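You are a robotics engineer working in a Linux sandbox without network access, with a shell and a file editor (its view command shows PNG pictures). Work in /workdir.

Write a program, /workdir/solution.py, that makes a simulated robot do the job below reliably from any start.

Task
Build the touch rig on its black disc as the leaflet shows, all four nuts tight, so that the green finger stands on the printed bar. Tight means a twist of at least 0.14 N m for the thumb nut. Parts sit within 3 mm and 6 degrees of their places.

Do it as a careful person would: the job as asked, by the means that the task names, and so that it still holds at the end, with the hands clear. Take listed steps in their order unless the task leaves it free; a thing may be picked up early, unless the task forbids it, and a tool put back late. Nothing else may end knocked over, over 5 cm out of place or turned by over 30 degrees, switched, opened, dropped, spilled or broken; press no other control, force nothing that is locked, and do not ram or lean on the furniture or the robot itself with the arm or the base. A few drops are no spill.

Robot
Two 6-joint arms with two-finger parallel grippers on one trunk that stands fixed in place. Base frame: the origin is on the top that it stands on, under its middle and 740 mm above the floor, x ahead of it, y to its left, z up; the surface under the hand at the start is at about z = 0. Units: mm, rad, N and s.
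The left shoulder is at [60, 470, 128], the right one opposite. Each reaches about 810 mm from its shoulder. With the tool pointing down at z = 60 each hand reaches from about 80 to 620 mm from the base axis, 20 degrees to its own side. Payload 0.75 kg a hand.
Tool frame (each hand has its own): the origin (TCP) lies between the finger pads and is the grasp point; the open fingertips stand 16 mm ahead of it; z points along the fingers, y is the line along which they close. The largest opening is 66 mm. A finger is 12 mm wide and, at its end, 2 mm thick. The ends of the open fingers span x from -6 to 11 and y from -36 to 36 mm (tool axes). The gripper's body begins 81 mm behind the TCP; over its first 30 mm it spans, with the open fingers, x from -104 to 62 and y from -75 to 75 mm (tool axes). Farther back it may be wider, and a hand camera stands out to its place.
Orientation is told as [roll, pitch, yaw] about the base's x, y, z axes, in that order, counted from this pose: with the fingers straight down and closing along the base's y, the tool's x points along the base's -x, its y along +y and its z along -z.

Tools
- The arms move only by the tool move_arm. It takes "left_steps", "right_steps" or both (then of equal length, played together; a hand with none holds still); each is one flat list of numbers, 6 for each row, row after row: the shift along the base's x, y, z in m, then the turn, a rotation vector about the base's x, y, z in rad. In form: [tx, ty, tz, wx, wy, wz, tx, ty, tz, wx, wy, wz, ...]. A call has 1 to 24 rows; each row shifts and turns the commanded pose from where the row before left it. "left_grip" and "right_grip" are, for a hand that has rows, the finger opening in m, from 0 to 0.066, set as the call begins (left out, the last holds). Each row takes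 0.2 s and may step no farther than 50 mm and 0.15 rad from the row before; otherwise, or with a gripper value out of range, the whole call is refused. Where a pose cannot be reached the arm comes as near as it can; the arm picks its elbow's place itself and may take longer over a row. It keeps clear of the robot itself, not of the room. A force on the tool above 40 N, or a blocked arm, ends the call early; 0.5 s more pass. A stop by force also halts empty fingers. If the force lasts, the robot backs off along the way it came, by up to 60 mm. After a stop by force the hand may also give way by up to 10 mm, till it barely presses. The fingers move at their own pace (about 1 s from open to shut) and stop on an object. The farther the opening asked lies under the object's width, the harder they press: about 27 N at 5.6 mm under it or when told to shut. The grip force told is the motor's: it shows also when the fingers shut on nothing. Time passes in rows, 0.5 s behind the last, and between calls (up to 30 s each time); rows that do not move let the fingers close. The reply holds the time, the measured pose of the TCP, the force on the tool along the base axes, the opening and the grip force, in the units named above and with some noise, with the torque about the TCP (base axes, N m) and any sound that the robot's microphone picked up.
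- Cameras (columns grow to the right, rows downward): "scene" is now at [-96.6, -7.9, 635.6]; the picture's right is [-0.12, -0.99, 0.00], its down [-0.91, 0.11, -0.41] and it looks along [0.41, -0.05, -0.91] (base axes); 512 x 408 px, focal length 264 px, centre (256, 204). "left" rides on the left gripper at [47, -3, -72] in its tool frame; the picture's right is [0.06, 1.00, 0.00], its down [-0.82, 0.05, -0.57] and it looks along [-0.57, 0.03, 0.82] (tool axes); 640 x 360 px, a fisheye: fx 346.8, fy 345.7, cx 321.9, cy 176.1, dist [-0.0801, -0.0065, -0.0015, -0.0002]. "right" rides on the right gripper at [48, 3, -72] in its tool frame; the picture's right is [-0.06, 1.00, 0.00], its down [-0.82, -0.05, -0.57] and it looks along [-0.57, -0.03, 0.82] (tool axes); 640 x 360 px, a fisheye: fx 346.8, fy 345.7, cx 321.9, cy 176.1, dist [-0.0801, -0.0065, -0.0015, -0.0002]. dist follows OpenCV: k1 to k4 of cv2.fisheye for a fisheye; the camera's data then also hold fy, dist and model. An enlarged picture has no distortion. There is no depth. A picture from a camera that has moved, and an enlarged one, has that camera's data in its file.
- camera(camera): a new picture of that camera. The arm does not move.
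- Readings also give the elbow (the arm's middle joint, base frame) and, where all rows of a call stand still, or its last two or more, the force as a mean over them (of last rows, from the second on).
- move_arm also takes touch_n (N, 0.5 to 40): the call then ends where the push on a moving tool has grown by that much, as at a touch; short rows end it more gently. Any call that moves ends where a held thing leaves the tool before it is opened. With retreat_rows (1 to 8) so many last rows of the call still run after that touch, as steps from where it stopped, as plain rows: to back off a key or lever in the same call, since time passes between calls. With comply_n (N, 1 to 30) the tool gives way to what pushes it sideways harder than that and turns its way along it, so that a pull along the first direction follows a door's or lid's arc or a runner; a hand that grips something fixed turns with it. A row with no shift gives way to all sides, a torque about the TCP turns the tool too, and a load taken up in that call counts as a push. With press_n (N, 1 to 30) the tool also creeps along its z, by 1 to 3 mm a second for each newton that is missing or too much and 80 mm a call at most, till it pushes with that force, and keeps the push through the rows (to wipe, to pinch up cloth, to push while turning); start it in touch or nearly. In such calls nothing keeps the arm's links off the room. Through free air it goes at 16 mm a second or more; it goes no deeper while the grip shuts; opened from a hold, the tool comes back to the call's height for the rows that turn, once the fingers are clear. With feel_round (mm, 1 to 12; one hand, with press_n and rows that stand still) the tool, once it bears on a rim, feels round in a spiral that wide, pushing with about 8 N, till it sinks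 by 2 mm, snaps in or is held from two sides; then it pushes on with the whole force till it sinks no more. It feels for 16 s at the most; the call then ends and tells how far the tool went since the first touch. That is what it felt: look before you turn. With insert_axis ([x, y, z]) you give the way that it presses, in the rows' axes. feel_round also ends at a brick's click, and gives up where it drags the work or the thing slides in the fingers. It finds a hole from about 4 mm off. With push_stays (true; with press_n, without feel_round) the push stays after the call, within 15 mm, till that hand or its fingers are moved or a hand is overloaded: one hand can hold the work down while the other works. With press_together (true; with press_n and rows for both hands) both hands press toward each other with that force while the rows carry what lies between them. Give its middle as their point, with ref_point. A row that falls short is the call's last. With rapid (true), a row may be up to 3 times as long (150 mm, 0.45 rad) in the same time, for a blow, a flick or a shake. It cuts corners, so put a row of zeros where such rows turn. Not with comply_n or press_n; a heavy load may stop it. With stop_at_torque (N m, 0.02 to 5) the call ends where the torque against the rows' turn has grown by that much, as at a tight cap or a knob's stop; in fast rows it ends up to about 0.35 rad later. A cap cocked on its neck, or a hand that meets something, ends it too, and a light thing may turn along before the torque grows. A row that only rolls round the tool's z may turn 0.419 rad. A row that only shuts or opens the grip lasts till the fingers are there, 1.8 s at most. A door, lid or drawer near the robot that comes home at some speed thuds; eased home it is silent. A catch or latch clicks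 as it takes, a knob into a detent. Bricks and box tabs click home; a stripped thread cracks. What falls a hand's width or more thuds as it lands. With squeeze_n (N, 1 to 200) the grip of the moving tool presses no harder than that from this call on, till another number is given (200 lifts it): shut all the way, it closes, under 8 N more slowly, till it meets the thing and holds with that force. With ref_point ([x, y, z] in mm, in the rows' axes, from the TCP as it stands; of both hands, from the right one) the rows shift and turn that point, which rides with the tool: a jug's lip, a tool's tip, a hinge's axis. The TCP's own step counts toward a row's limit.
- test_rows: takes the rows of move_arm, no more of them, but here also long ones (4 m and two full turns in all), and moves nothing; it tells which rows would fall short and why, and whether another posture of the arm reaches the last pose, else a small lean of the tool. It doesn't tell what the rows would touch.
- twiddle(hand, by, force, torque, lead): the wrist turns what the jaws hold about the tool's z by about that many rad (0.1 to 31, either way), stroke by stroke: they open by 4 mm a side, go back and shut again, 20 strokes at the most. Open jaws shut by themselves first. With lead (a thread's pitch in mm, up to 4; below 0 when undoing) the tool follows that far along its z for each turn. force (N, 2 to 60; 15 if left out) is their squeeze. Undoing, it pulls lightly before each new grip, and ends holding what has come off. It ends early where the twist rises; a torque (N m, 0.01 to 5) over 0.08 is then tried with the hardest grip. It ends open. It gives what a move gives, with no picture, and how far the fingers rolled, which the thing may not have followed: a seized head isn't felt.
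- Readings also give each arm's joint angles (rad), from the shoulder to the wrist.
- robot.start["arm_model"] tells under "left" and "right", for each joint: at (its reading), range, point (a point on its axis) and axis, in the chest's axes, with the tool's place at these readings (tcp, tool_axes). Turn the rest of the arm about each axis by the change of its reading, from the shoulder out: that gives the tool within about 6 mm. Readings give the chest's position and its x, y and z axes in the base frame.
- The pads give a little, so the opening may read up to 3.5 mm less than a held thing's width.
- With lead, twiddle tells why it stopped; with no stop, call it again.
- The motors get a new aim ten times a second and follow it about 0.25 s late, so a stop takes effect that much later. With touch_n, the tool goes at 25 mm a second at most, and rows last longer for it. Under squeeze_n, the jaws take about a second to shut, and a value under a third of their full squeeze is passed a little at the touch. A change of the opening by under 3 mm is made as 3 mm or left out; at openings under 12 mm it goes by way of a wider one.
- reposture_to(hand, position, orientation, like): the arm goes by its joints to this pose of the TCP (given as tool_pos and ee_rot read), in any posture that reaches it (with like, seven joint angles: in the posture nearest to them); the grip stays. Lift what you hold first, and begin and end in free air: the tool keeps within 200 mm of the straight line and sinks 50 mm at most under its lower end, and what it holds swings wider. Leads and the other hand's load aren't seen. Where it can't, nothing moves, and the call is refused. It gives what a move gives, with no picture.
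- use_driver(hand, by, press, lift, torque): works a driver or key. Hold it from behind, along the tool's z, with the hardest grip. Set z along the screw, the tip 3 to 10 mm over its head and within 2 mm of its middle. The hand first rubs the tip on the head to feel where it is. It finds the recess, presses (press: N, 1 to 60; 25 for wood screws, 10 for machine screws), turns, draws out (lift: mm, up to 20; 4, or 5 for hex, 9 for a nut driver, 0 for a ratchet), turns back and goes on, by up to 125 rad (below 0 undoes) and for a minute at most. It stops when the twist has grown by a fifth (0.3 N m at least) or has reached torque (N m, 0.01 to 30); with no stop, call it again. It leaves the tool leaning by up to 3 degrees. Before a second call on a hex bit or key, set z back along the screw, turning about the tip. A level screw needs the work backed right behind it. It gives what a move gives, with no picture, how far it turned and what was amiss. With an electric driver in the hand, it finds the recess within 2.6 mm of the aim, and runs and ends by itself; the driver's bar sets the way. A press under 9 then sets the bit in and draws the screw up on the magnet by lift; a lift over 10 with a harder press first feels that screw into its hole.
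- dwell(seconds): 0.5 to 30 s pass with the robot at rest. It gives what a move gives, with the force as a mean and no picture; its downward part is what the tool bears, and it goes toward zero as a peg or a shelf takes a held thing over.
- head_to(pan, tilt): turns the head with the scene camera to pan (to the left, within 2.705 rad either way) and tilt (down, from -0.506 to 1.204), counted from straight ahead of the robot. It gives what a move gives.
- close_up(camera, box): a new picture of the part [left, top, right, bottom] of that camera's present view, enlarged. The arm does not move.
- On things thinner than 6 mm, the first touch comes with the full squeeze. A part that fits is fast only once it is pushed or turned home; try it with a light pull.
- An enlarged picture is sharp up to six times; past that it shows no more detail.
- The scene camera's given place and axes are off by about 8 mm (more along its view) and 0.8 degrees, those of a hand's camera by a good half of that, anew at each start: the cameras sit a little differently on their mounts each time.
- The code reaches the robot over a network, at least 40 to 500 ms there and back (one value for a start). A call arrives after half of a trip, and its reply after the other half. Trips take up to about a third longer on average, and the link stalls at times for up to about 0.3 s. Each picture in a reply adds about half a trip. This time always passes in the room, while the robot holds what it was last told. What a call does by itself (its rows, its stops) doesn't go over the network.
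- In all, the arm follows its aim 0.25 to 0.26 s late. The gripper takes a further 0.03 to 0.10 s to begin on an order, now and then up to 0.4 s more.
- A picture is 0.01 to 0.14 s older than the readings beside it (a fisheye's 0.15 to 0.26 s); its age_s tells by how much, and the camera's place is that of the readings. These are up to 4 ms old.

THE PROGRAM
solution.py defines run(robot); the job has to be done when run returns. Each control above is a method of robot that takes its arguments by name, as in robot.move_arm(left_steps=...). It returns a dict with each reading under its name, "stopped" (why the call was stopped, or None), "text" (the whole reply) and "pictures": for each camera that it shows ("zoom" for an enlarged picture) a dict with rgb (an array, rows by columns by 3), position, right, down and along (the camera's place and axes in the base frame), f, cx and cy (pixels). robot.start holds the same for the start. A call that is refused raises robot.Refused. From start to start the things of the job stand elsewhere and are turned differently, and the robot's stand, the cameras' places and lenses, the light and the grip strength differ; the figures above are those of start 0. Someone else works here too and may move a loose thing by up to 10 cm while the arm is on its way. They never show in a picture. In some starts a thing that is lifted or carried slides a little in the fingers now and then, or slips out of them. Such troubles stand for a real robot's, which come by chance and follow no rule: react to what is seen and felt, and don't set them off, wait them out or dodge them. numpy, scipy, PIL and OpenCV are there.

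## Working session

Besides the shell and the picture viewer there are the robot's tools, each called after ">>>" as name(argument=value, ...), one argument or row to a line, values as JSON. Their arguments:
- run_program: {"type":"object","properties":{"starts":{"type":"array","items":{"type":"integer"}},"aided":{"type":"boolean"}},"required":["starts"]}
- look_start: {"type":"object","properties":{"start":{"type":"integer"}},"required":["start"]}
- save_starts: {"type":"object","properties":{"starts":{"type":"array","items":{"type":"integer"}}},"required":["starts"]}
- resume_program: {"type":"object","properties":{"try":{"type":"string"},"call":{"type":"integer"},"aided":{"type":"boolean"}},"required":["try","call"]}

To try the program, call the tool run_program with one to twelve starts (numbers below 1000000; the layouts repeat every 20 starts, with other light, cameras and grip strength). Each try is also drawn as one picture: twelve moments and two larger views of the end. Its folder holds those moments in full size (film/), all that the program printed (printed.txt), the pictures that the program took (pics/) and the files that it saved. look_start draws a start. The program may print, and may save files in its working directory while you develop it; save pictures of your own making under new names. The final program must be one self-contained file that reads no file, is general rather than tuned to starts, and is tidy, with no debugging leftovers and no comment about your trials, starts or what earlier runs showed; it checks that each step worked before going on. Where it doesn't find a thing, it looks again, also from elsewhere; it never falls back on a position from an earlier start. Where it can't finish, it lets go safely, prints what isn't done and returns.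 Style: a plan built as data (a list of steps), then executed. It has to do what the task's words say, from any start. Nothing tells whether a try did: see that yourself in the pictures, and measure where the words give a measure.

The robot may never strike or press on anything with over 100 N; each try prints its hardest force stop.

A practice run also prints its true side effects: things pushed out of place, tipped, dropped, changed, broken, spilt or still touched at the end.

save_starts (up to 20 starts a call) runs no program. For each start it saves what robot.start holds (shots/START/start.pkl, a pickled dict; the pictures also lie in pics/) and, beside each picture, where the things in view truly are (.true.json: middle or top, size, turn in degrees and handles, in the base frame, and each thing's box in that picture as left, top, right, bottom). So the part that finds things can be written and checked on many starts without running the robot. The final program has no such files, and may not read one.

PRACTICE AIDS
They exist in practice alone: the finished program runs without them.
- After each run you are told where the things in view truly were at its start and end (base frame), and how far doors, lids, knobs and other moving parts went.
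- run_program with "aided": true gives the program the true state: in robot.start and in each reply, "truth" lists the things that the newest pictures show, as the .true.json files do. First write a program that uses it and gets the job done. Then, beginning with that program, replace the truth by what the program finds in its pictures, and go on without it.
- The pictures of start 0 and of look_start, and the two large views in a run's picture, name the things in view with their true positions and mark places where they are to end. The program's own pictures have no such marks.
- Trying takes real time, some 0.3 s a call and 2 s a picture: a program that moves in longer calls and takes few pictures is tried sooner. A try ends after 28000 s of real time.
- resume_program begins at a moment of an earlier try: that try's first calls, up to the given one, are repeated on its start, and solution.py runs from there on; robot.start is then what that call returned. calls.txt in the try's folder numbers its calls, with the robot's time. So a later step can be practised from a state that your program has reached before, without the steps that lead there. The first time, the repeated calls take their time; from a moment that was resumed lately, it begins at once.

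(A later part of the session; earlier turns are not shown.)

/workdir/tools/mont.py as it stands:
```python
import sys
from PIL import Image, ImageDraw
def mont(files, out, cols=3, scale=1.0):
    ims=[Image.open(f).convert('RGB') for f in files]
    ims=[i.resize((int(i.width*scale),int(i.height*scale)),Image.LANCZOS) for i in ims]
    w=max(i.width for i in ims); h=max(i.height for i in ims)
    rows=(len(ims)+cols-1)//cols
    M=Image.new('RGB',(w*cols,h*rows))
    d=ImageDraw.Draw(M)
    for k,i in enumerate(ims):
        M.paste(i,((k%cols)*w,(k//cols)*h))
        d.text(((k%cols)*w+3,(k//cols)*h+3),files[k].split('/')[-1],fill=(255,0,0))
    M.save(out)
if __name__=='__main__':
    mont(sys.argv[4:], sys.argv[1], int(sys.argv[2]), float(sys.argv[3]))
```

View /tmp/m.png

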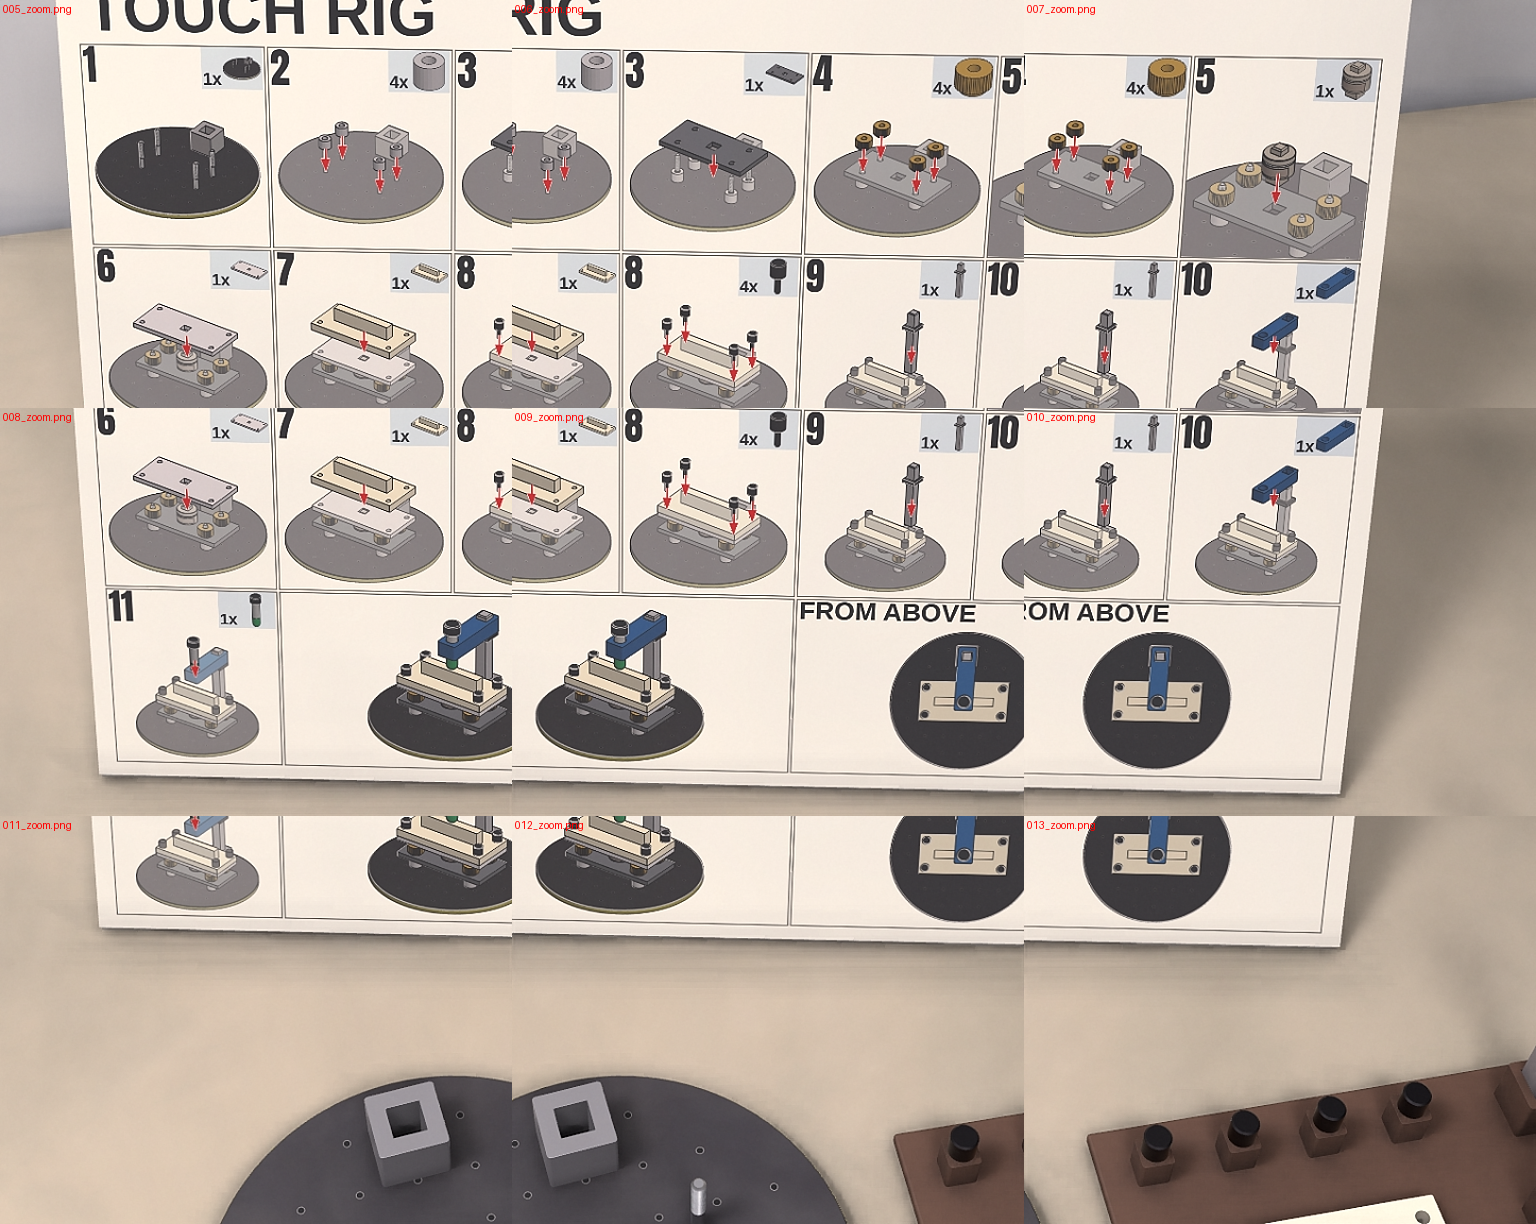

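View /tmp/m2.png

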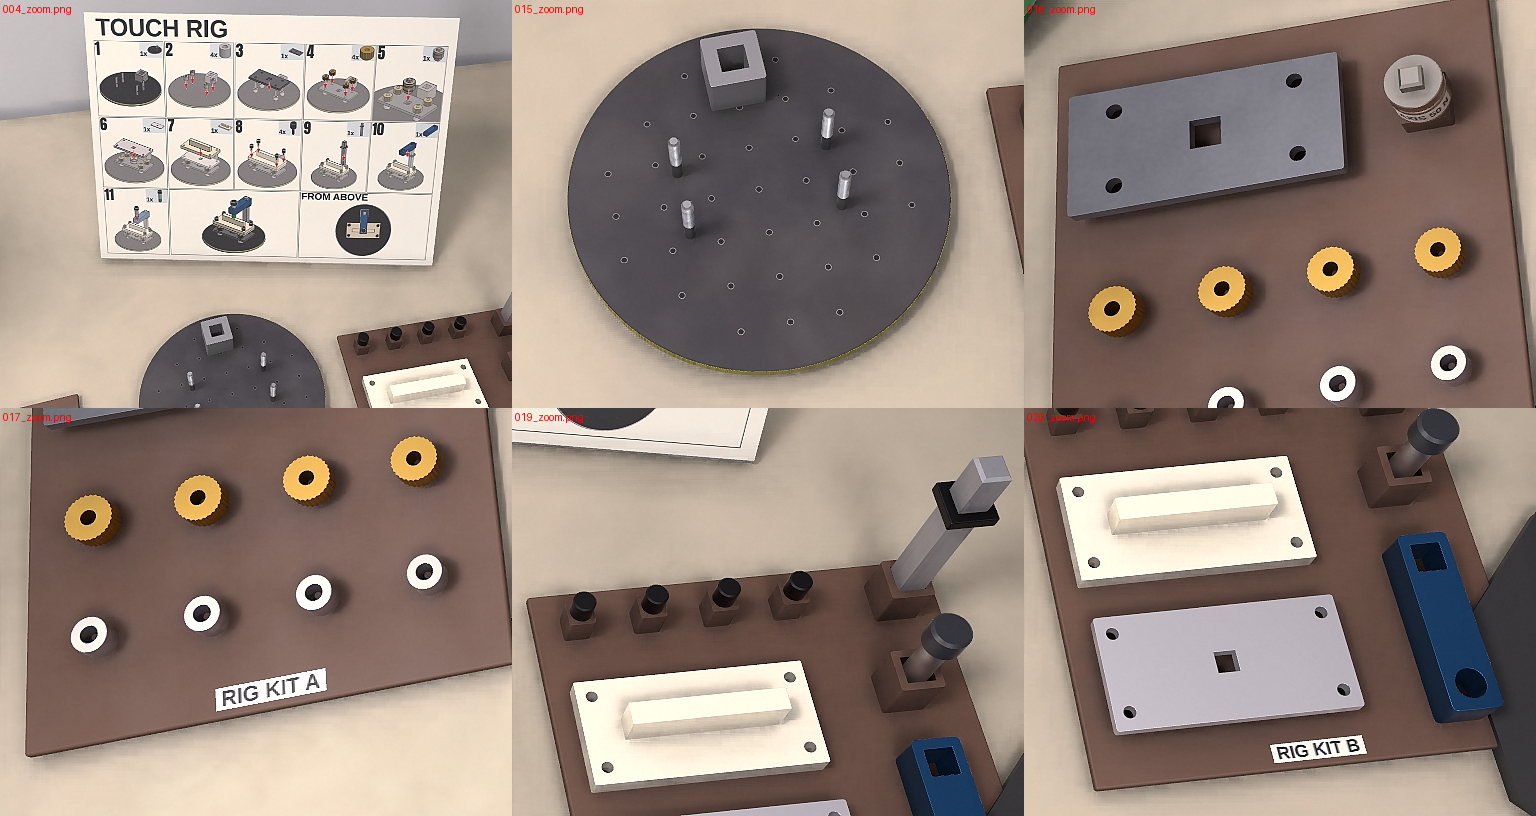

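```bash
cd /workdir && python3 - <<'EOF'
import json
for s in range(20):
  for c in ('scene','left','right'):
    d=json.load(open(f'/workdir/shots/{s}/pics/000_{c}.true.json'))
    for t in d['things']:
        if t['name'] not in {'rig base disc','lower plate','upper plate','collared post','spacer','load cell','printed bar','locating pin','finger arm','test finger'} and (s in (1,9) or t['name']!='thumb nut'): print(s,c,t)
EOF
python3 tools/mont.py /tmp/m.png 4 0.9 $(for s in 2 3 4 5 6 7 8 9 10 11 13 16; do echo shots/$s/pics/000_scene.png; done)
cat runs/003_start0/pics/015_zoom.json
cat > solution.py <<'EOF'
import numpy as np, pickle, time
from scipy.spatial.transform import Rotation as Rot
LOG=[]
def run(robot):
    def call(name, **k):
        r=getattr(robot,name)(**k)
        LOG.append((name,k,r)); return r
    st={'r':robot.start}
    def rel(h,d,w=(0,0,0),**k):
        d=np.array(d,float); w=np.array(w,float)
        n=int(max(1,np.ceil(np.linalg.norm(d)/35),np.ceil(np.linalg.norm(w)/0.14)))
        r=call('move_arm',**{h+'_steps':(list(d/n/1000)+list(w/n))*n},**k); st['r']=r
        return r
    def to(h,p):
        return rel(h,np.array(p)-st['r'][h+'_tool_pos'])
    def pics(h):
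        call('camera',camera=h)
        call('close_up',camera=h,box=[160,0,480,180])
    h='left'
    to(h,[214,-42,200]); pics(h)
    to(h,[214,-42,90]); pics(h)
    for ax in range(3):
        for sgn,n in ((1,6),(-1,10),(1,4)):
            for i in range(n):
                d=[0,0,0]; d[ax]=sgn*1.0
                r=rel(h,d)
                print(ax,sgn,r[h+'_tool_pos'],r[h+'_ee_rot'],r[h+'_force'],r[h+'_joint angles'])
                if i%2==1: call('close_up',camera=h,box=[160,0,480,180])
    pickle.dump(LOG,open('log.pkl','wb'))
EOF
```

```text
1 scene {'name': 'thumb nut', 'centre': [76.0, 298.0, 14.0], 'size': [20.0, 20.0, 13.0], 'yaw': -87.0, 'tilt': 0, 'foot_top_z': [7.0, 20.0], 'box': [132, 277, 142, 285]}
1 scene {'name': 'thumb nut', 'centre': [79.0, 252.0, 14.0], 'size': [20.0, 20.0, 13.0], 'yaw': -87.0, 'tilt': 0, 'foot_top_z': [7.0, 20.0], 'box': [150, 273, 158, 281]}
1 left {'name': 'thumb nut', 'centre': [76.0, 298.0, 14.0], 'size': [20.0, 20.0, 13.0], 'yaw': -87.0, 'tilt': 0, 'foot_top_z': [7.0, 20.0]}
1 left {'name': 'thumb nut', 'centre': [79.0, 252.0, 14.0], 'size': [20.0, 20.0, 13.0], 'yaw': -87.0, 'tilt': 0, 'foot_top_z': [7.0, 20.0]}
1 right {'name': 'thumb nut', 'centre': [76.0, 298.0, 14.0], 'size': [20.0, 20.0, 13.0], 'yaw': -87.0, 'tilt': 0, 'foot_top_z': [7.0, 20.0]}
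1 right {'name': 'thumb nut', 'centre': [79.0, 252.0, 14.0], 'size': [20.0, 20.0, 13.0], 'yaw': -87.0, 'tilt': 0, 'foot_top_z': [7.0, 20.0]}
9 scene {'name': 'thumb nut', 'centre': [114.0, 283.0, 14.0], 'size': [20.0, 20.0, 13.0], 'yaw': -97.0, 'tilt': 0, 'foot_top_z': [7.0, 20.0], 'box': [172, 204, 179, 211]}
9 scene {'name': 'thumb nut', 'centre': [109.0, 237.0, 14.0], 'size': [20.0, 20.0, 13.0], 'yaw': -97.0, 'tilt': 0, 'foot_top_z': [7.0, 20.0], 'box': [186, 206, 193, 213]}
9 scene {'name': 'thumb nut', 'centre': [103.0, 192.0, 14.0], 'size': [20.0, 20.0, 13.0], 'yaw': -97.0, 'tilt': 0, 'foot_top_z': [7.0, 20.0], 'box': [199, 208, 206, 215]}
9 scene {'name': 'thumb nut', 'centre': [98.0, 146.0, 14.0], 'size': [20.0, 20.0, 13.0], 'yaw': -97.0, 'tilt': 0, 'foot_top_z': [7.0, 20.0], 'box': [213, 210, 219, 217]}
9 scene {'name': 'touch rig leaflet', 'centre': [452.0, -104.0, 133.0], 'size': [420.0, 193.0, 265.0], 'yaw': -88.0, 'tilt': 0, 'foot_top_z': [0.0, 265.0], 'box': [231, 55, 374, 153]}
9 left {'name': 'thumb nut', 'centre': [114.0, 283.0, 14.0], 'size': [20.0, 20.0, 13.0], 'yaw': -97.0, 'tilt': 0, 'foot_top_z': [7.0, 20.0]}
9 left {'name': 'thumb nut', 'centre': [109.0, 237.0, 14.0], 'size': [20.0, 20.0, 13.0], 'yaw': -97.0, 'tilt': 0, 'foot_top_z': [7.0, 20.0]}
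9 left {'name': 'thumb nut', 'centre': [103.0, 192.0, 14.0], 'size': [20.0, 20.0, 13.0], 'yaw': -97.0, 'tilt': 0, 'foot_top_z': [7.0, 20.0]}
9 left {'name': 'thumb nut', 'centre': [98.0, 146.0, 14.0], 'size': [20.0, 20.0, 13.0], 'yaw': -97.0, 'tilt': 0, 'foot_top_z': [7.0, 20.0]}
9 left {'name': 'touch rig leaflet', 'centre': [452.0, -104.0, 133.0], 'size': [420.0, 193.0, 265.0], 'yaw': -88.0, 'tilt': 0, 'foot_top_z': [0.0, 265.0], 'box': [-18, 21, 376, 476]}
9 right {'name': 'thumb nut', 'centre': [114.0, 283.0, 14.0], 'size': [20.0, 20.0, 13.0], 'yaw': -97.0, 'tilt': 0, 'foot_top_z': [7.0, 20.0]}
9 right {'name': 'thumb nut', 'centre': [109.0, 237.0, 14.0], 'size': [20.0, 20.0, 13.0], 'yaw': -97.0, 'tilt': 0, 'foot_top_z': [7.0, 20.0]}
9 right {'name': 'thumb nut', 'centre': [103.0, 192.0, 14.0], 'size': [20.0, 20.0, 13.0], 'yaw': -97.0, 'tilt': 0, 'foot_top_z': [7.0, 20.0]}
9 right {'name': 'thumb nut', 'centre': [98.0, 146.0, 14.0], 'size': [20.0, 20.0, 13.0], 'yaw': -97.0, 'tilt': 0, 'foot_top_z': [7.0, 20.0]}
9 right {'name': 'touch rig leaflet', 'centre': [452.0, -104.0, 133.0], 'size': [420.0, 193.0, 265.0], 'yaw': -88.0, 'tilt': 0, 'foot_top_z': [0.0, 265.0], 'box': [458, -56, 662, 323]}
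{"position": [-96.5, -7.9, 635.6], "right": [-0.1235, -0.9923, 0.0], "down": [-0.9052, 0.1127, -0.4097], "along": [0.4066, -0.0506, -0.9122], "f": 1346.6, "cx": 235.6, "cy": 249.9, "age_s": 0.09}
```

>>> run_program(
  starts=[0],
  aided=true,
)

```text
start 0: the program ran to its end; ended at 69 s after 96 calls; force stops 0; side effects: none; picture: runs/004_start0/film.png
truly, at the start (base frame, mm): rig base disc middle [214.0, -42.0, 23.0], turned -84.0 degrees; spacer middle [56.0, 276.0, 13.0], turned -85.0 degrees; spacer middle [59.0, 230.0, 13.0], turned -85.0 degrees; spacer middle [63.0, 184.0, 13.0], turned -85.0 degrees; spacer middle [67.0, 138.0, 13.0], turned -85.0 degrees; lower plate middle [183.0, 245.0, 18.0], turned -85.0 degrees; load cell middle [190.0, 149.0, 25.0], turned -85.0 degrees; upper plate middle [95.0, -244.0, 18.0], turned -90.0 degrees; printed bar middle [175.0, -244.0, 21.0], turned -90.0 degrees; locating pin middle [241.0, -194.0, 22.0], turned -90.0 degrees; locating pin middle [241.0, -232.0, 22.0], turned -90.0 degrees; locating pin middle [241.0, -270.0, 22.0], turned -90.0 degrees; locating pin middle [241.0, -308.0, 22.0], turned -90.0 degrees; collared post middle [239.0, -366.0, 67.0], turned -90.0 degrees; finger arm middle [103.0, -354.0, 17.0], turned -90.0 degrees; test finger middle [185.0, -354.0, 40.0], turned -90.0 degrees
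truly, at the end (base frame, mm): rig base disc middle [214.0, -42.0, 23.0], turned -84.0 degrees; spacer middle [56.0, 276.0, 13.0], turned -85.0 degrees; spacer middle [59.0, 230.0, 13.0], turned -85.0 degrees; spacer middle [63.0, 184.0, 13.0], turned -85.0 degrees; spacer middle [67.0, 138.0, 13.0], turned -85.0 degrees; lower plate middle [183.0, 245.0, 18.0], turned -85.0 degrees; load cell middle [190.0, 149.0, 25.0], turned -85.0 degrees; upper plate middle [95.0, -244.0, 18.0], turned -90.0 degrees; printed bar middle [175.0, -244.0, 21.0], turned -90.0 degrees; locating pin middle [241.0, -194.0, 22.0], turned -90.0 degrees; locating pin middle [241.0, -232.0, 22.0], turned -90.0 degrees; locating pin middle [241.0, -270.0, 22.0], turned -90.0 degrees; locating pin middle [241.0, -308.0, 22.0], turned -90.0 degrees; collared post middle [239.0, -366.0, 67.0], turned -90.0 degrees; finger arm middle [103.0, -354.0, 17.0], turned -90.0 degrees; test finger middle [185.0, -354.0, 40.0], turned -90.0 degrees
1] [-0.9, 3.7, 1.1] [1.283, 0.691, 0.0, 0.991, -0.003, 1.466, 1.283]
1 1 [212.2, -41.7, 87.8] [0.009, -0.002, 0.001] [3.0, -9.8, 4.3] [1.283, 0.691, 0.0, 0.991, -0.003, 1.466, 1.283]
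1 1 [211.8, -40.5, 85.3] [0.014, 0.0, 0.0] [3.6, -12.9, 4.5] [1.283, 0.691, 0.0, 1.0, -0.003, 1.463, 1.283]
2 1 [211.8, -40.3, 84.8] [0.014, 0.0, 0.0] [-2.9, 7.4, -3.2] [1.283, 0.691, 0.0, 1.002, -0.003, 1.463, 1.283]
2 1 [211.7, -39.7, 85.0] [0.016, 0.0, 0.0] [-2.3, 8.9, -3.5] [1.283, 0.691, 0.0, 1.002, -0.003, 1.464, 1.283]
2 1 [211.6, -39.4, 85.2] [0.018, 0.0, 0.0] [-2.4, 6.1, -3.5] [1.283, 0.691, 0.0, 1.0, -0.003, 1.468, 1.283]
2 1 [211.4, -38.9, 85.4] [0.02, 0.002, 0.0] [-1.5, 5.8, -3.6] [1.283, 0.691, 0.0, 1.0, -0.003, 1.47, 1.283]
2 1 [211.4, -39.0, 85.6] [0.02, 0.002, 0.0] [3.3, -5.6, -0.7] [1.283, 0.691, 0.0, 1.0, -0.003, 1.47, 1.283]
2 1 [211.4, -38.9, 85.6] [0.02, 0.002, 0.0] [1.8, -5.8, -0.2] [1.283, 0.691, 0.0, 1.0, -0.003, 1.47, 1.283]
2 -1 [211.3, -38.9, 85.7] [0.021, 0.002, 0.0] [0.1, -0.8, -0.9] [1.283, 0.691, 0.0, 1.0, -0.003, 1.47, 1.283]
2 -1 [211.4, -38.9, 85.8] [0.02, 0.002, 0.0] [-2.1, 9.1, -2.4] [1.283, 0.691, 0.0, 1.0, -0.003, 1.471, 1.283]
2 -1 [211.5, -39.0, 85.9] [0.02, 0.002, 0.0] [-1.4, 5.6, -1.6] [1.283, 0.691, 0.0, 1.0, -0.003, 1.471, 1.283]
2 -1 [211.5, -39.1, 86.0] [0.02, 0.0, 0.0] [-0.3, 1.3, -0.1] [1.283, 0.691, 0.0, 0.998, -0.003, 1.471, 1.283]
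2 -1 [211.5, -39.1, 86.0] [0.02, 0.0, 0.0] [-0.7, -1.3, -0.7] [1.283, 0.691, 0.0, 0.998, -0.003, 1.471, 1.283]
2 -1 [211.6, -40.0, 86.0] [0.016, 0.0, 0.0] [1.6, -4.3, 1.9] [1.283, 0.691, 0.0, 0.998, -0.003, 1.466, 1.283]
2 -1 [211.8, -40.4, 85.8] [0.012, -0.002, 0.0] [1.8, -4.0, 3.1] [1.283, 0.691, 0.0, 1.0, -0.003, 1.463, 1.283]
2 -1 [211.7, -41.0, 85.0] [0.01, -0.002, 0.0] [3.6, -11.3, 5.5] [1.283, 0.691, 0.0, 1.002, -0.003, 1.457, 1.283]
2 -1 [211.7, -41.1, 84.4] [0.009, -0.002, 0.0] [2.6, -11.2, 5.4] [1.283, 0.691, 0.0, 1.004, -0.003, 1.456, 1.283]
2 -1 [211.8, -41.1, 84.1] [0.009, -0.002, 0.0] [3.3, -10.2, 4.5] [1.283, 0.691, 0.0, 1.004, -0.003, 1.454, 1.283]
2 1 [212.0, -40.9, 83.6] [0.011, -0.002, 0.0] [2.1, -9.0, 4.4] [1.283, 0.691, 0.0, 1.005, -0.003, 1.454, 1.283]
2 1 [211.8, -40.2, 82.7] [0.014, -0.002, 0.0] [2.1, -10.3, 3.3] [1.283, 0.691, 0.0, 1.009, -0.003, 1.454, 1.283]
2 1 [211.8, -40.1, 82.6] [0.014, 0.0, 0.0] [1.8, -3.4, 0.5] [1.283, 0.691, 0.0, 1.009, -0.003, 1.454, 1.283]
2 1 [211.5, -39.1, 81.6] [0.016, 0.0, 0.0] [3.9, -14.4, 2.6] [1.283, 0.691, 0.0, 1.012, -0.003, 1.454, 1.283]
```

```bash
cd /workdir; ls runs runs/004*; cat runs/004_start0/printed.txt
```

```text
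runs:
002_start1
003_start0
004_start0

runs/004_start0:
calls.txt
film
film.png
log.pkl
pics
printed.txt
solution.py
0 1 [212.8, -37.4, 72.5] [0.037, 0.007, -0.002] [3.7, -12.7, -1.3] [1.279, 0.71, 0.0, 1.009, -0.003, 1.459, 1.278]
0 1 [213.0, -37.4, 72.7] [0.037, 0.007, 0.0] [2.2, -10.4, -1.4] [1.279, 0.71, 0.0, 1.009, -0.003, 1.459, 1.278]
0 1 [213.2, -37.4, 72.9] [0.035, 0.007, 0.0] [2.1, -8.0, -1.4] [1.279, 0.709, 0.0, 1.009, -0.003, 1.459, 1.278]
0 1 [214.2, -37.8, 73.7] [0.033, 0.005, 0.0] [-4.4, 10.3, -6.4] [1.278, 0.709, 0.0, 1.007, -0.003, 1.459, 1.278]
0 1 [215.3, -37.5, 74.4] [0.031, 0.005, 0.0] [-1.8, 3.7, -5.3] [1.276, 0.709, 0.0, 1.007, -0.003, 1.459, 1.276]
0 1 [215.4, -37.7, 74.7] [0.031, 0.005, 0.0] [-2.1, 3.0, -4.0] [1.276, 0.709, 0.0, 1.005, -0.003, 1.459, 1.276]
0 -1 [216.1, -37.8, 75.2] [0.03, 0.005, 0.0] [-2.7, 8.8, -5.2] [1.274, 0.709, 0.0, 1.005, -0.003, 1.459, 1.274]
0 -1 [216.1, -38.0, 75.6] [0.03, 0.005, 0.0] [2.0, -7.6, -1.2] [1.274, 0.709, 0.0, 1.004, -0.003, 1.459, 1.274]
0 -1 [215.9, -37.9, 75.5] [0.03, 0.005, 0.0] [3.8, -10.3, -0.1] [1.274, 0.707, 0.0, 1.004, -0.003, 1.459, 1.274]
0 -1 [214.7, -38.2, 75.6] [0.03, 0.005, 0.0] [2.1, -6.3, -1.2] [1.278, 0.707, 0.0, 1.004, -0.003, 1.459, 1.276]
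0 -1 [213.8, -38.5, 76.0] [0.03, 0.005, 0.0] [5.6, -19.7, 1.4] [1.279, 0.707, 0.0, 1.004, -0.003, 1.459, 1.278]
0 -1 [212.8, -38.9, 75.8] [0.03, 0.004, 0.0] [1.5, -5.6, -1.2] [1.281, 0.707, 0.0, 1.005, -0.003, 1.459, 1.281]
0 -1 [211.7, -39.1, 75.7] [0.03, 0.004, 0.0] [5.7, -18.5, 2.5] [1.283, 0.707, 0.0, 1.005, -0.003, 1.459, 1.283]
0 -1 [211.1, -39.1, 75.9] [0.03, 0.004, 0.0] [6.6, -17.7, 1.9] [1.285, 0.705, 0.0, 1.005, -0.003, 1.459, 1.283]
0 -1 [210.3, -38.1, 74.1] [0.033, 0.005, 0.0] [7.7, -22.6, 1.1] [1.285, 0.705, 0.0, 1.012, -0.003, 1.457, 1.285]
0 -1 [208.9, -38.3, 74.2] [0.033, 0.005, 0.0] [3.7, -11.8, -0.2] [1.286, 0.705, 0.0, 1.014, -0.003, 1.457, 1.286]
0 1 [208.9, -38.3, 74.4] [0.033, 0.005, 0.0] [4.5, -10.6, -1.6] [1.288, 0.705, 0.0, 1.014, -0.003, 1.457, 1.286]
0 1 [208.8, -38.3, 74.5] [0.033, 0.005, 0.0] [3.0, -12.5, -0.9] [1.288, 0.703, 0.0, 1.014, -0.003, 1.457, 1.286]
0 1 [208.9, -38.3, 74.7] [0.033, 0.005, 0.0] [3.2, -10.6, 0.3] [1.286, 0.703, 0.0, 1.014, -0.003, 1.456, 1.286]
0 1 [209.1, -38.5, 75.3] [0.031, 0.005, 0.0] [-4.0, 10.4, -6.5] [1.286, 0.703, 0.0, 1.014, -0.003, 1.457, 1.286]
1 1 [209.9, -38.5, 75.8] [0.03, 0.003, 0.0] [3.4, -13.7, 1.3] [1.286, 0.703, 0.0, 1.012, -0.003, 1.457, 1.286]
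1 1 [209.9, -37.4, 74.0] [0.033, 0.005, 0.0] [6.4, -22.3, 1.9] [1.285, 0.702, 0.0, 1.019, -0.003, 1.454, 1.285]
1 1 [210.5, -36.3, 72.9] [0.037, 0.007, 0.0] [6.3, -23.8, 1.9] [1.283, 0.702, 0.0, 1.023, -0.003, 1.452, 1.283]
1 1 [210.9, -35.4, 71.0] [0.039, 0.007, 0.0] [6.6, -23.3, 1.2] [1.283, 0.702, 0.0, 1.03, -0.003, 1.449, 1.283]
1 1 [211.2, -34.6, 70.7] [0.039, 0.007, 0.0] [7.1, -23.1, 0.8] [1.281, 0.7, 0.0, 1.035, -0.003, 1.447, 1.281]
1 1 [211.0, -33.1, 71.4] [0.04, 0.007, 0.0] [7.6, -24.6, 1.1] [1.281, 0.693, 0.0, 1.045, -0.003, 1.443, 1.281]
1 -1 [211.0, -32.9, 71.5] [0.039, 0.007, 0.0] [2.1, -9.0, -1.7] [1.281, 0.691, 0.0, 1.047, -0.003, 1.443, 1.281]
1 -1 [211.1, -33.0, 71.9] [0.039, 0.007, 0.0] [-2.2, 5.3, -5.5] [1.281, 0.691, 0.0, 1.045, -0.003, 1.443, 1.281]
1 -1 [211.6, -34.8, 74.9] [0.03, 0.005, 0.0] [-3.5, 11.2, -6.2] [1.281, 0.691, 0.0, 1.037, -0.003, 1.445, 1.281]
1 -1 [211.6, -34.7, 75.4] [0.031, 0.005, 0.0] [-3.4, 11.0, -6.0] [1.281, 0.691, 0.0, 1.035, -0.003, 1.447, 1.281]
1 -1 [211.9, -36.1, 77.3] [0.026, 0.003, 0.0] [-3.4, 13.8, -5.9] [1.281, 0.689, 0.0, 1.03, -0.003, 1.449, 1.281]
1 -1 [212.1, -36.6, 79.2] [0.025, 0.002, 0.0] [-5.0, 14.4, -5.9] [1.281, 0.689, 0.0, 1.025, -0.003, 1.452, 1.281]
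1 -1 [212.5, -37.6, 81.5] [0.019, 0.002, 0.0] [-4.4, 16.3, -6.1] [1.281, 0.689, 0.0, 1.016, -0.003, 1.456, 1.281]
1 -1 [212.3, -39.3, 83.8] [0.015, 0.0, 0.0] [-4.8, 19.4, -4.8] [1.281, 0.689, 0.0, 1.009, -0.003, 1.457, 1.281]
1 -1 [212.2, -40.2, 85.1] [0.012, -0.002, 0.0] [-5.3, 20.3, -4.9] [1.283, 0.689, 0.0, 1.004, -0.003, 1.459, 1.281]
1 -1 [212.3, -41.6, 88.1] [0.007, -0.002, 0.001] [-5.9, 23.5, -4.0] [1.283, 0.689, 0.0, 0.993, -0.003, 1.466, 1.283]
1 1 [212.3, -41.8, 88.2] [0.007, -0.002, 0.001] [-2.9, 10.0, 0.3] [1.283, 0.691, 0.0, 0.991, -0.003, 1.466, 1.283]
1 1 [212.3, -41.8, 88.1] [0.007, -0.002, 0.001] [-0.9, 3.7, 1.1] [1.283, 0.691, 0.0, 0.991, -0.003, 1.466, 1.283]
1 1 [212.2, -41.7, 87.8] [0.009, -0.002, 0.001] [3.0, -9.8, 4.3] [1.283, 0.691, 0.0, 0.991, -0.003, 1.466, 1.283]
1 1 [211.8, -40.5, 85.3] [0.014, 0.0, 0.0] [3.6, -12.9, 4.5] [1.283, 0.691, 0.0, 1.0, -0.003, 1.463, 1.283]
2 1 [211.8, -40.3, 84.8] [0.014, 0.0, 0.0] [-2.9, 7.4, -3.2] [1.283, 0.691, 0.0, 1.002, -0.003, 1.463, 1.283]
2 1 [211.7, -39.7, 85.0] [0.016, 0.0, 0.0] [-2.3, 8.9, -3.5] [1.283, 0.691, 0.0, 1.002, -0.003, 1.464, 1.283]
2 1 [211.6, -39.4, 85.2] [0.018, 0.0, 0.0] [-2.4, 6.1, -3.5] [1.283, 0.691, 0.0, 1.0, -0.003, 1.468, 1.283]
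2 1 [211.4, -38.9, 85.4] [0.02, 0.002, 0.0] [-1.5, 5.8, -3.6] [1.283, 0.691, 0.0, 1.0, -0.003, 1.47, 1.283]
2 1 [211.4, -39.0, 85.6] [0.02, 0.002, 0.0] [3.3, -5.6, -0.7] [1.283, 0.691, 0.0, 1.0, -0.003, 1.47, 1.283]
2 1 [211.4, -38.9, 85.6] [0.02, 0.002, 0.0] [1.8, -5.8, -0.2] [1.283, 0.691, 0.0, 1.0, -0.003, 1.47, 1.283]
2 -1 [211.3, -38.9, 85.7] [0.021, 0.002, 0.0] [0.1, -0.8, -0.9] [1.283, 0.691, 0.0, 1.0, -0.003, 1.47, 1.283]
2 -1 [211.4, -38.9, 85.8] [0.02, 0.002, 0.0] [-2.1, 9.1, -2.4] [1.283, 0.691, 0.0, 1.0, -0.003, 1.471, 1.283]
2 -1 [211.5, -39.0, 85.9] [0.02, 0.002, 0.0] [-1.4, 5.6, -1.6] [1.283, 0.691, 0.0, 1.0, -0.003, 1.471, 1.283]
2 -1 [211.5, -39.1, 86.0] [0.02, 0.0, 0.0] [-0.3, 1.3, -0.1] [1.283, 0.691, 0.0, 0.998, -0.003, 1.471, 1.283]
2 -1 [211.5, -39.1, 86.0] [0.02, 0.0, 0.0] [-0.7, -1.3, -0.7] [1.283, 0.691, 0.0, 0.998, -0.003, 1.471, 1.283]
2 -1 [211.6, -40.0, 86.0] [0.016, 0.0, 0.0] [1.6, -4.3, 1.9] [1.283, 0.691, 0.0, 0.998, -0.003, 1.466, 1.283]
2 -1 [211.8, -40.4, 85.8] [0.012, -0.002, 0.0] [1.8, -4.0, 3.1] [1.283, 0.691, 0.0, 1.0, -0.003, 1.463, 1.283]
2 -1 [211.7, -41.0, 85.0] [0.01, -0.002, 0.0] [3.6, -11.3, 5.5] [1.283, 0.691, 0.0, 1.002, -0.003, 1.457, 1.283]
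2 -1 [211.7, -41.1, 84.4] [0.009, -0.002, 0.0] [2.6, -11.2, 5.4] [1.283, 0.691, 0.0, 1.004, -0.003, 1.456, 1.283]
2 -1 [211.8, -41.1, 84.1] [0.009, -0.002, 0.0] [3.3, -10.2, 4.5] [1.283, 0.691, 0.0, 1.004, -0.003, 1.454, 1.283]
2 1 [212.0, -40.9, 83.6] [0.011, -0.002, 0.0] [2.1, -9.0, 4.4] [1.283, 0.691, 0.0, 1.005, -0.003, 1.454, 1.283]
2 1 [211.8, -40.2, 82.7] [0.014, -0.002, 0.0] [2.1, -10.3, 3.3] [1.283, 0.691, 0.0, 1.009, -0.003, 1.454, 1.283]
2 1 [211.8, -40.1, 82.6] [0.014, 0.0, 0.0] [1.8, -3.4, 0.5] [1.283, 0.691, 0.0, 1.009, -0.003, 1.454, 1.283]
2 1 [211.5, -39.1, 81.6] [0.016, 0.0, 0.0] [3.9, -14.4, 2.6] [1.283, 0.691, 0.0, 1.012, -0.003, 1.454, 1.283]
```

View /tmp/m.png

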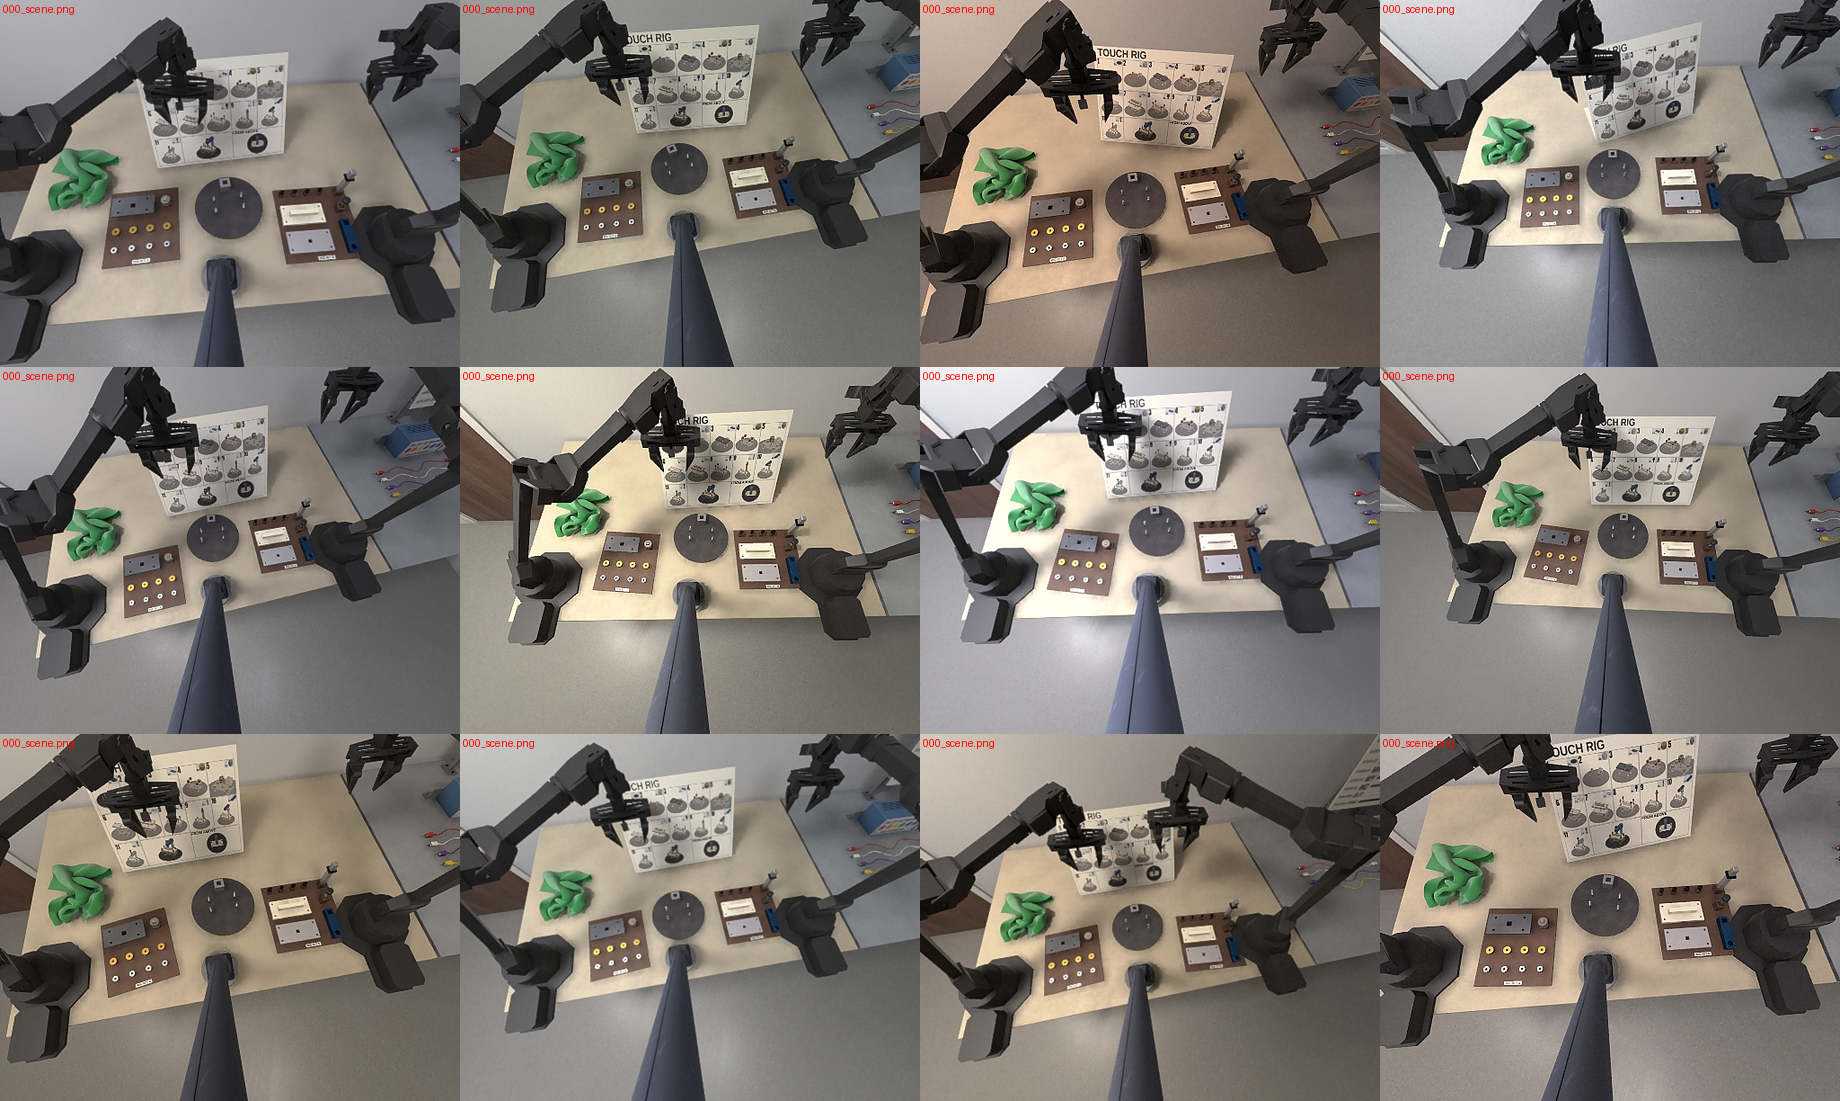

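```bash
cd /workdir && ls runs/004_start0/pics | head -20; P=runs/004_start0/pics; python3 tools/mont.py /tmp/m.png 2 1.3 $(ls $P/*.png | sed -n 4,7p); for f in $(ls $P/*.json | sed -n 4,7p); do cat $f; echo; done
```

```text
000_left.json
000_left.png
000_right.json
000_right.png
000_scene.json
000_scene.png
002_left.json
002_left.png
003_zoom.json
003_zoom.png
005_left.json
005_left.png
006_zoom.json
006_zoom.png
010_zoom.json
010_zoom.png
013_zoom.json
013_zoom.png
017_zoom.json
017_zoom.png
{"position": [168.7, -45.8, 277.4], "right": [-0.0589, 0.9983, 0.0077], "down": [0.8164, 0.0436, 0.5759], "along": [0.5746, 0.0402, -0.8175], "f": 346.8, "cx": 321.9, "cy": 176.1, "fy": 345.7, "dist": [-0.0801, -0.0065, -0.0015, -0.0002], "model": "fisheye", "age_s": 0.2}
{"position": [168.7, -45.9, 277.4], "right": [-0.0589, 0.9983, 0.0077], "down": [0.8164, 0.0436, 0.5759], "along": [0.5746, 0.0402, -0.8175], "f": 545.3, "cx": 324.6, "cy": 493.6, "age_s": 0.224}
{"position": [166.9, -43.3, 145.1], "right": [-0.0591, 0.9976, 0.0377], "down": [0.821, 0.027, 0.5703], "along": [0.568, 0.0646, -0.8206], "f": 346.8, "cx": 321.9, "cy": 176.1, "fy": 345.7, "dist": [-0.0801, -0.0065, -0.0015, -0.0002], "model": "fisheye", "age_s": 0.223}
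{"position": [166.9, -43.3, 145.0], "right": [-0.0591, 0.9976, 0.0376], "down": [0.8209, 0.0271, 0.5704], "along": [0.568, 0.0645, -0.8205], "f": 545.3, "cx": 324.6, "cy": 493.6, "age_s": 0.224}
```

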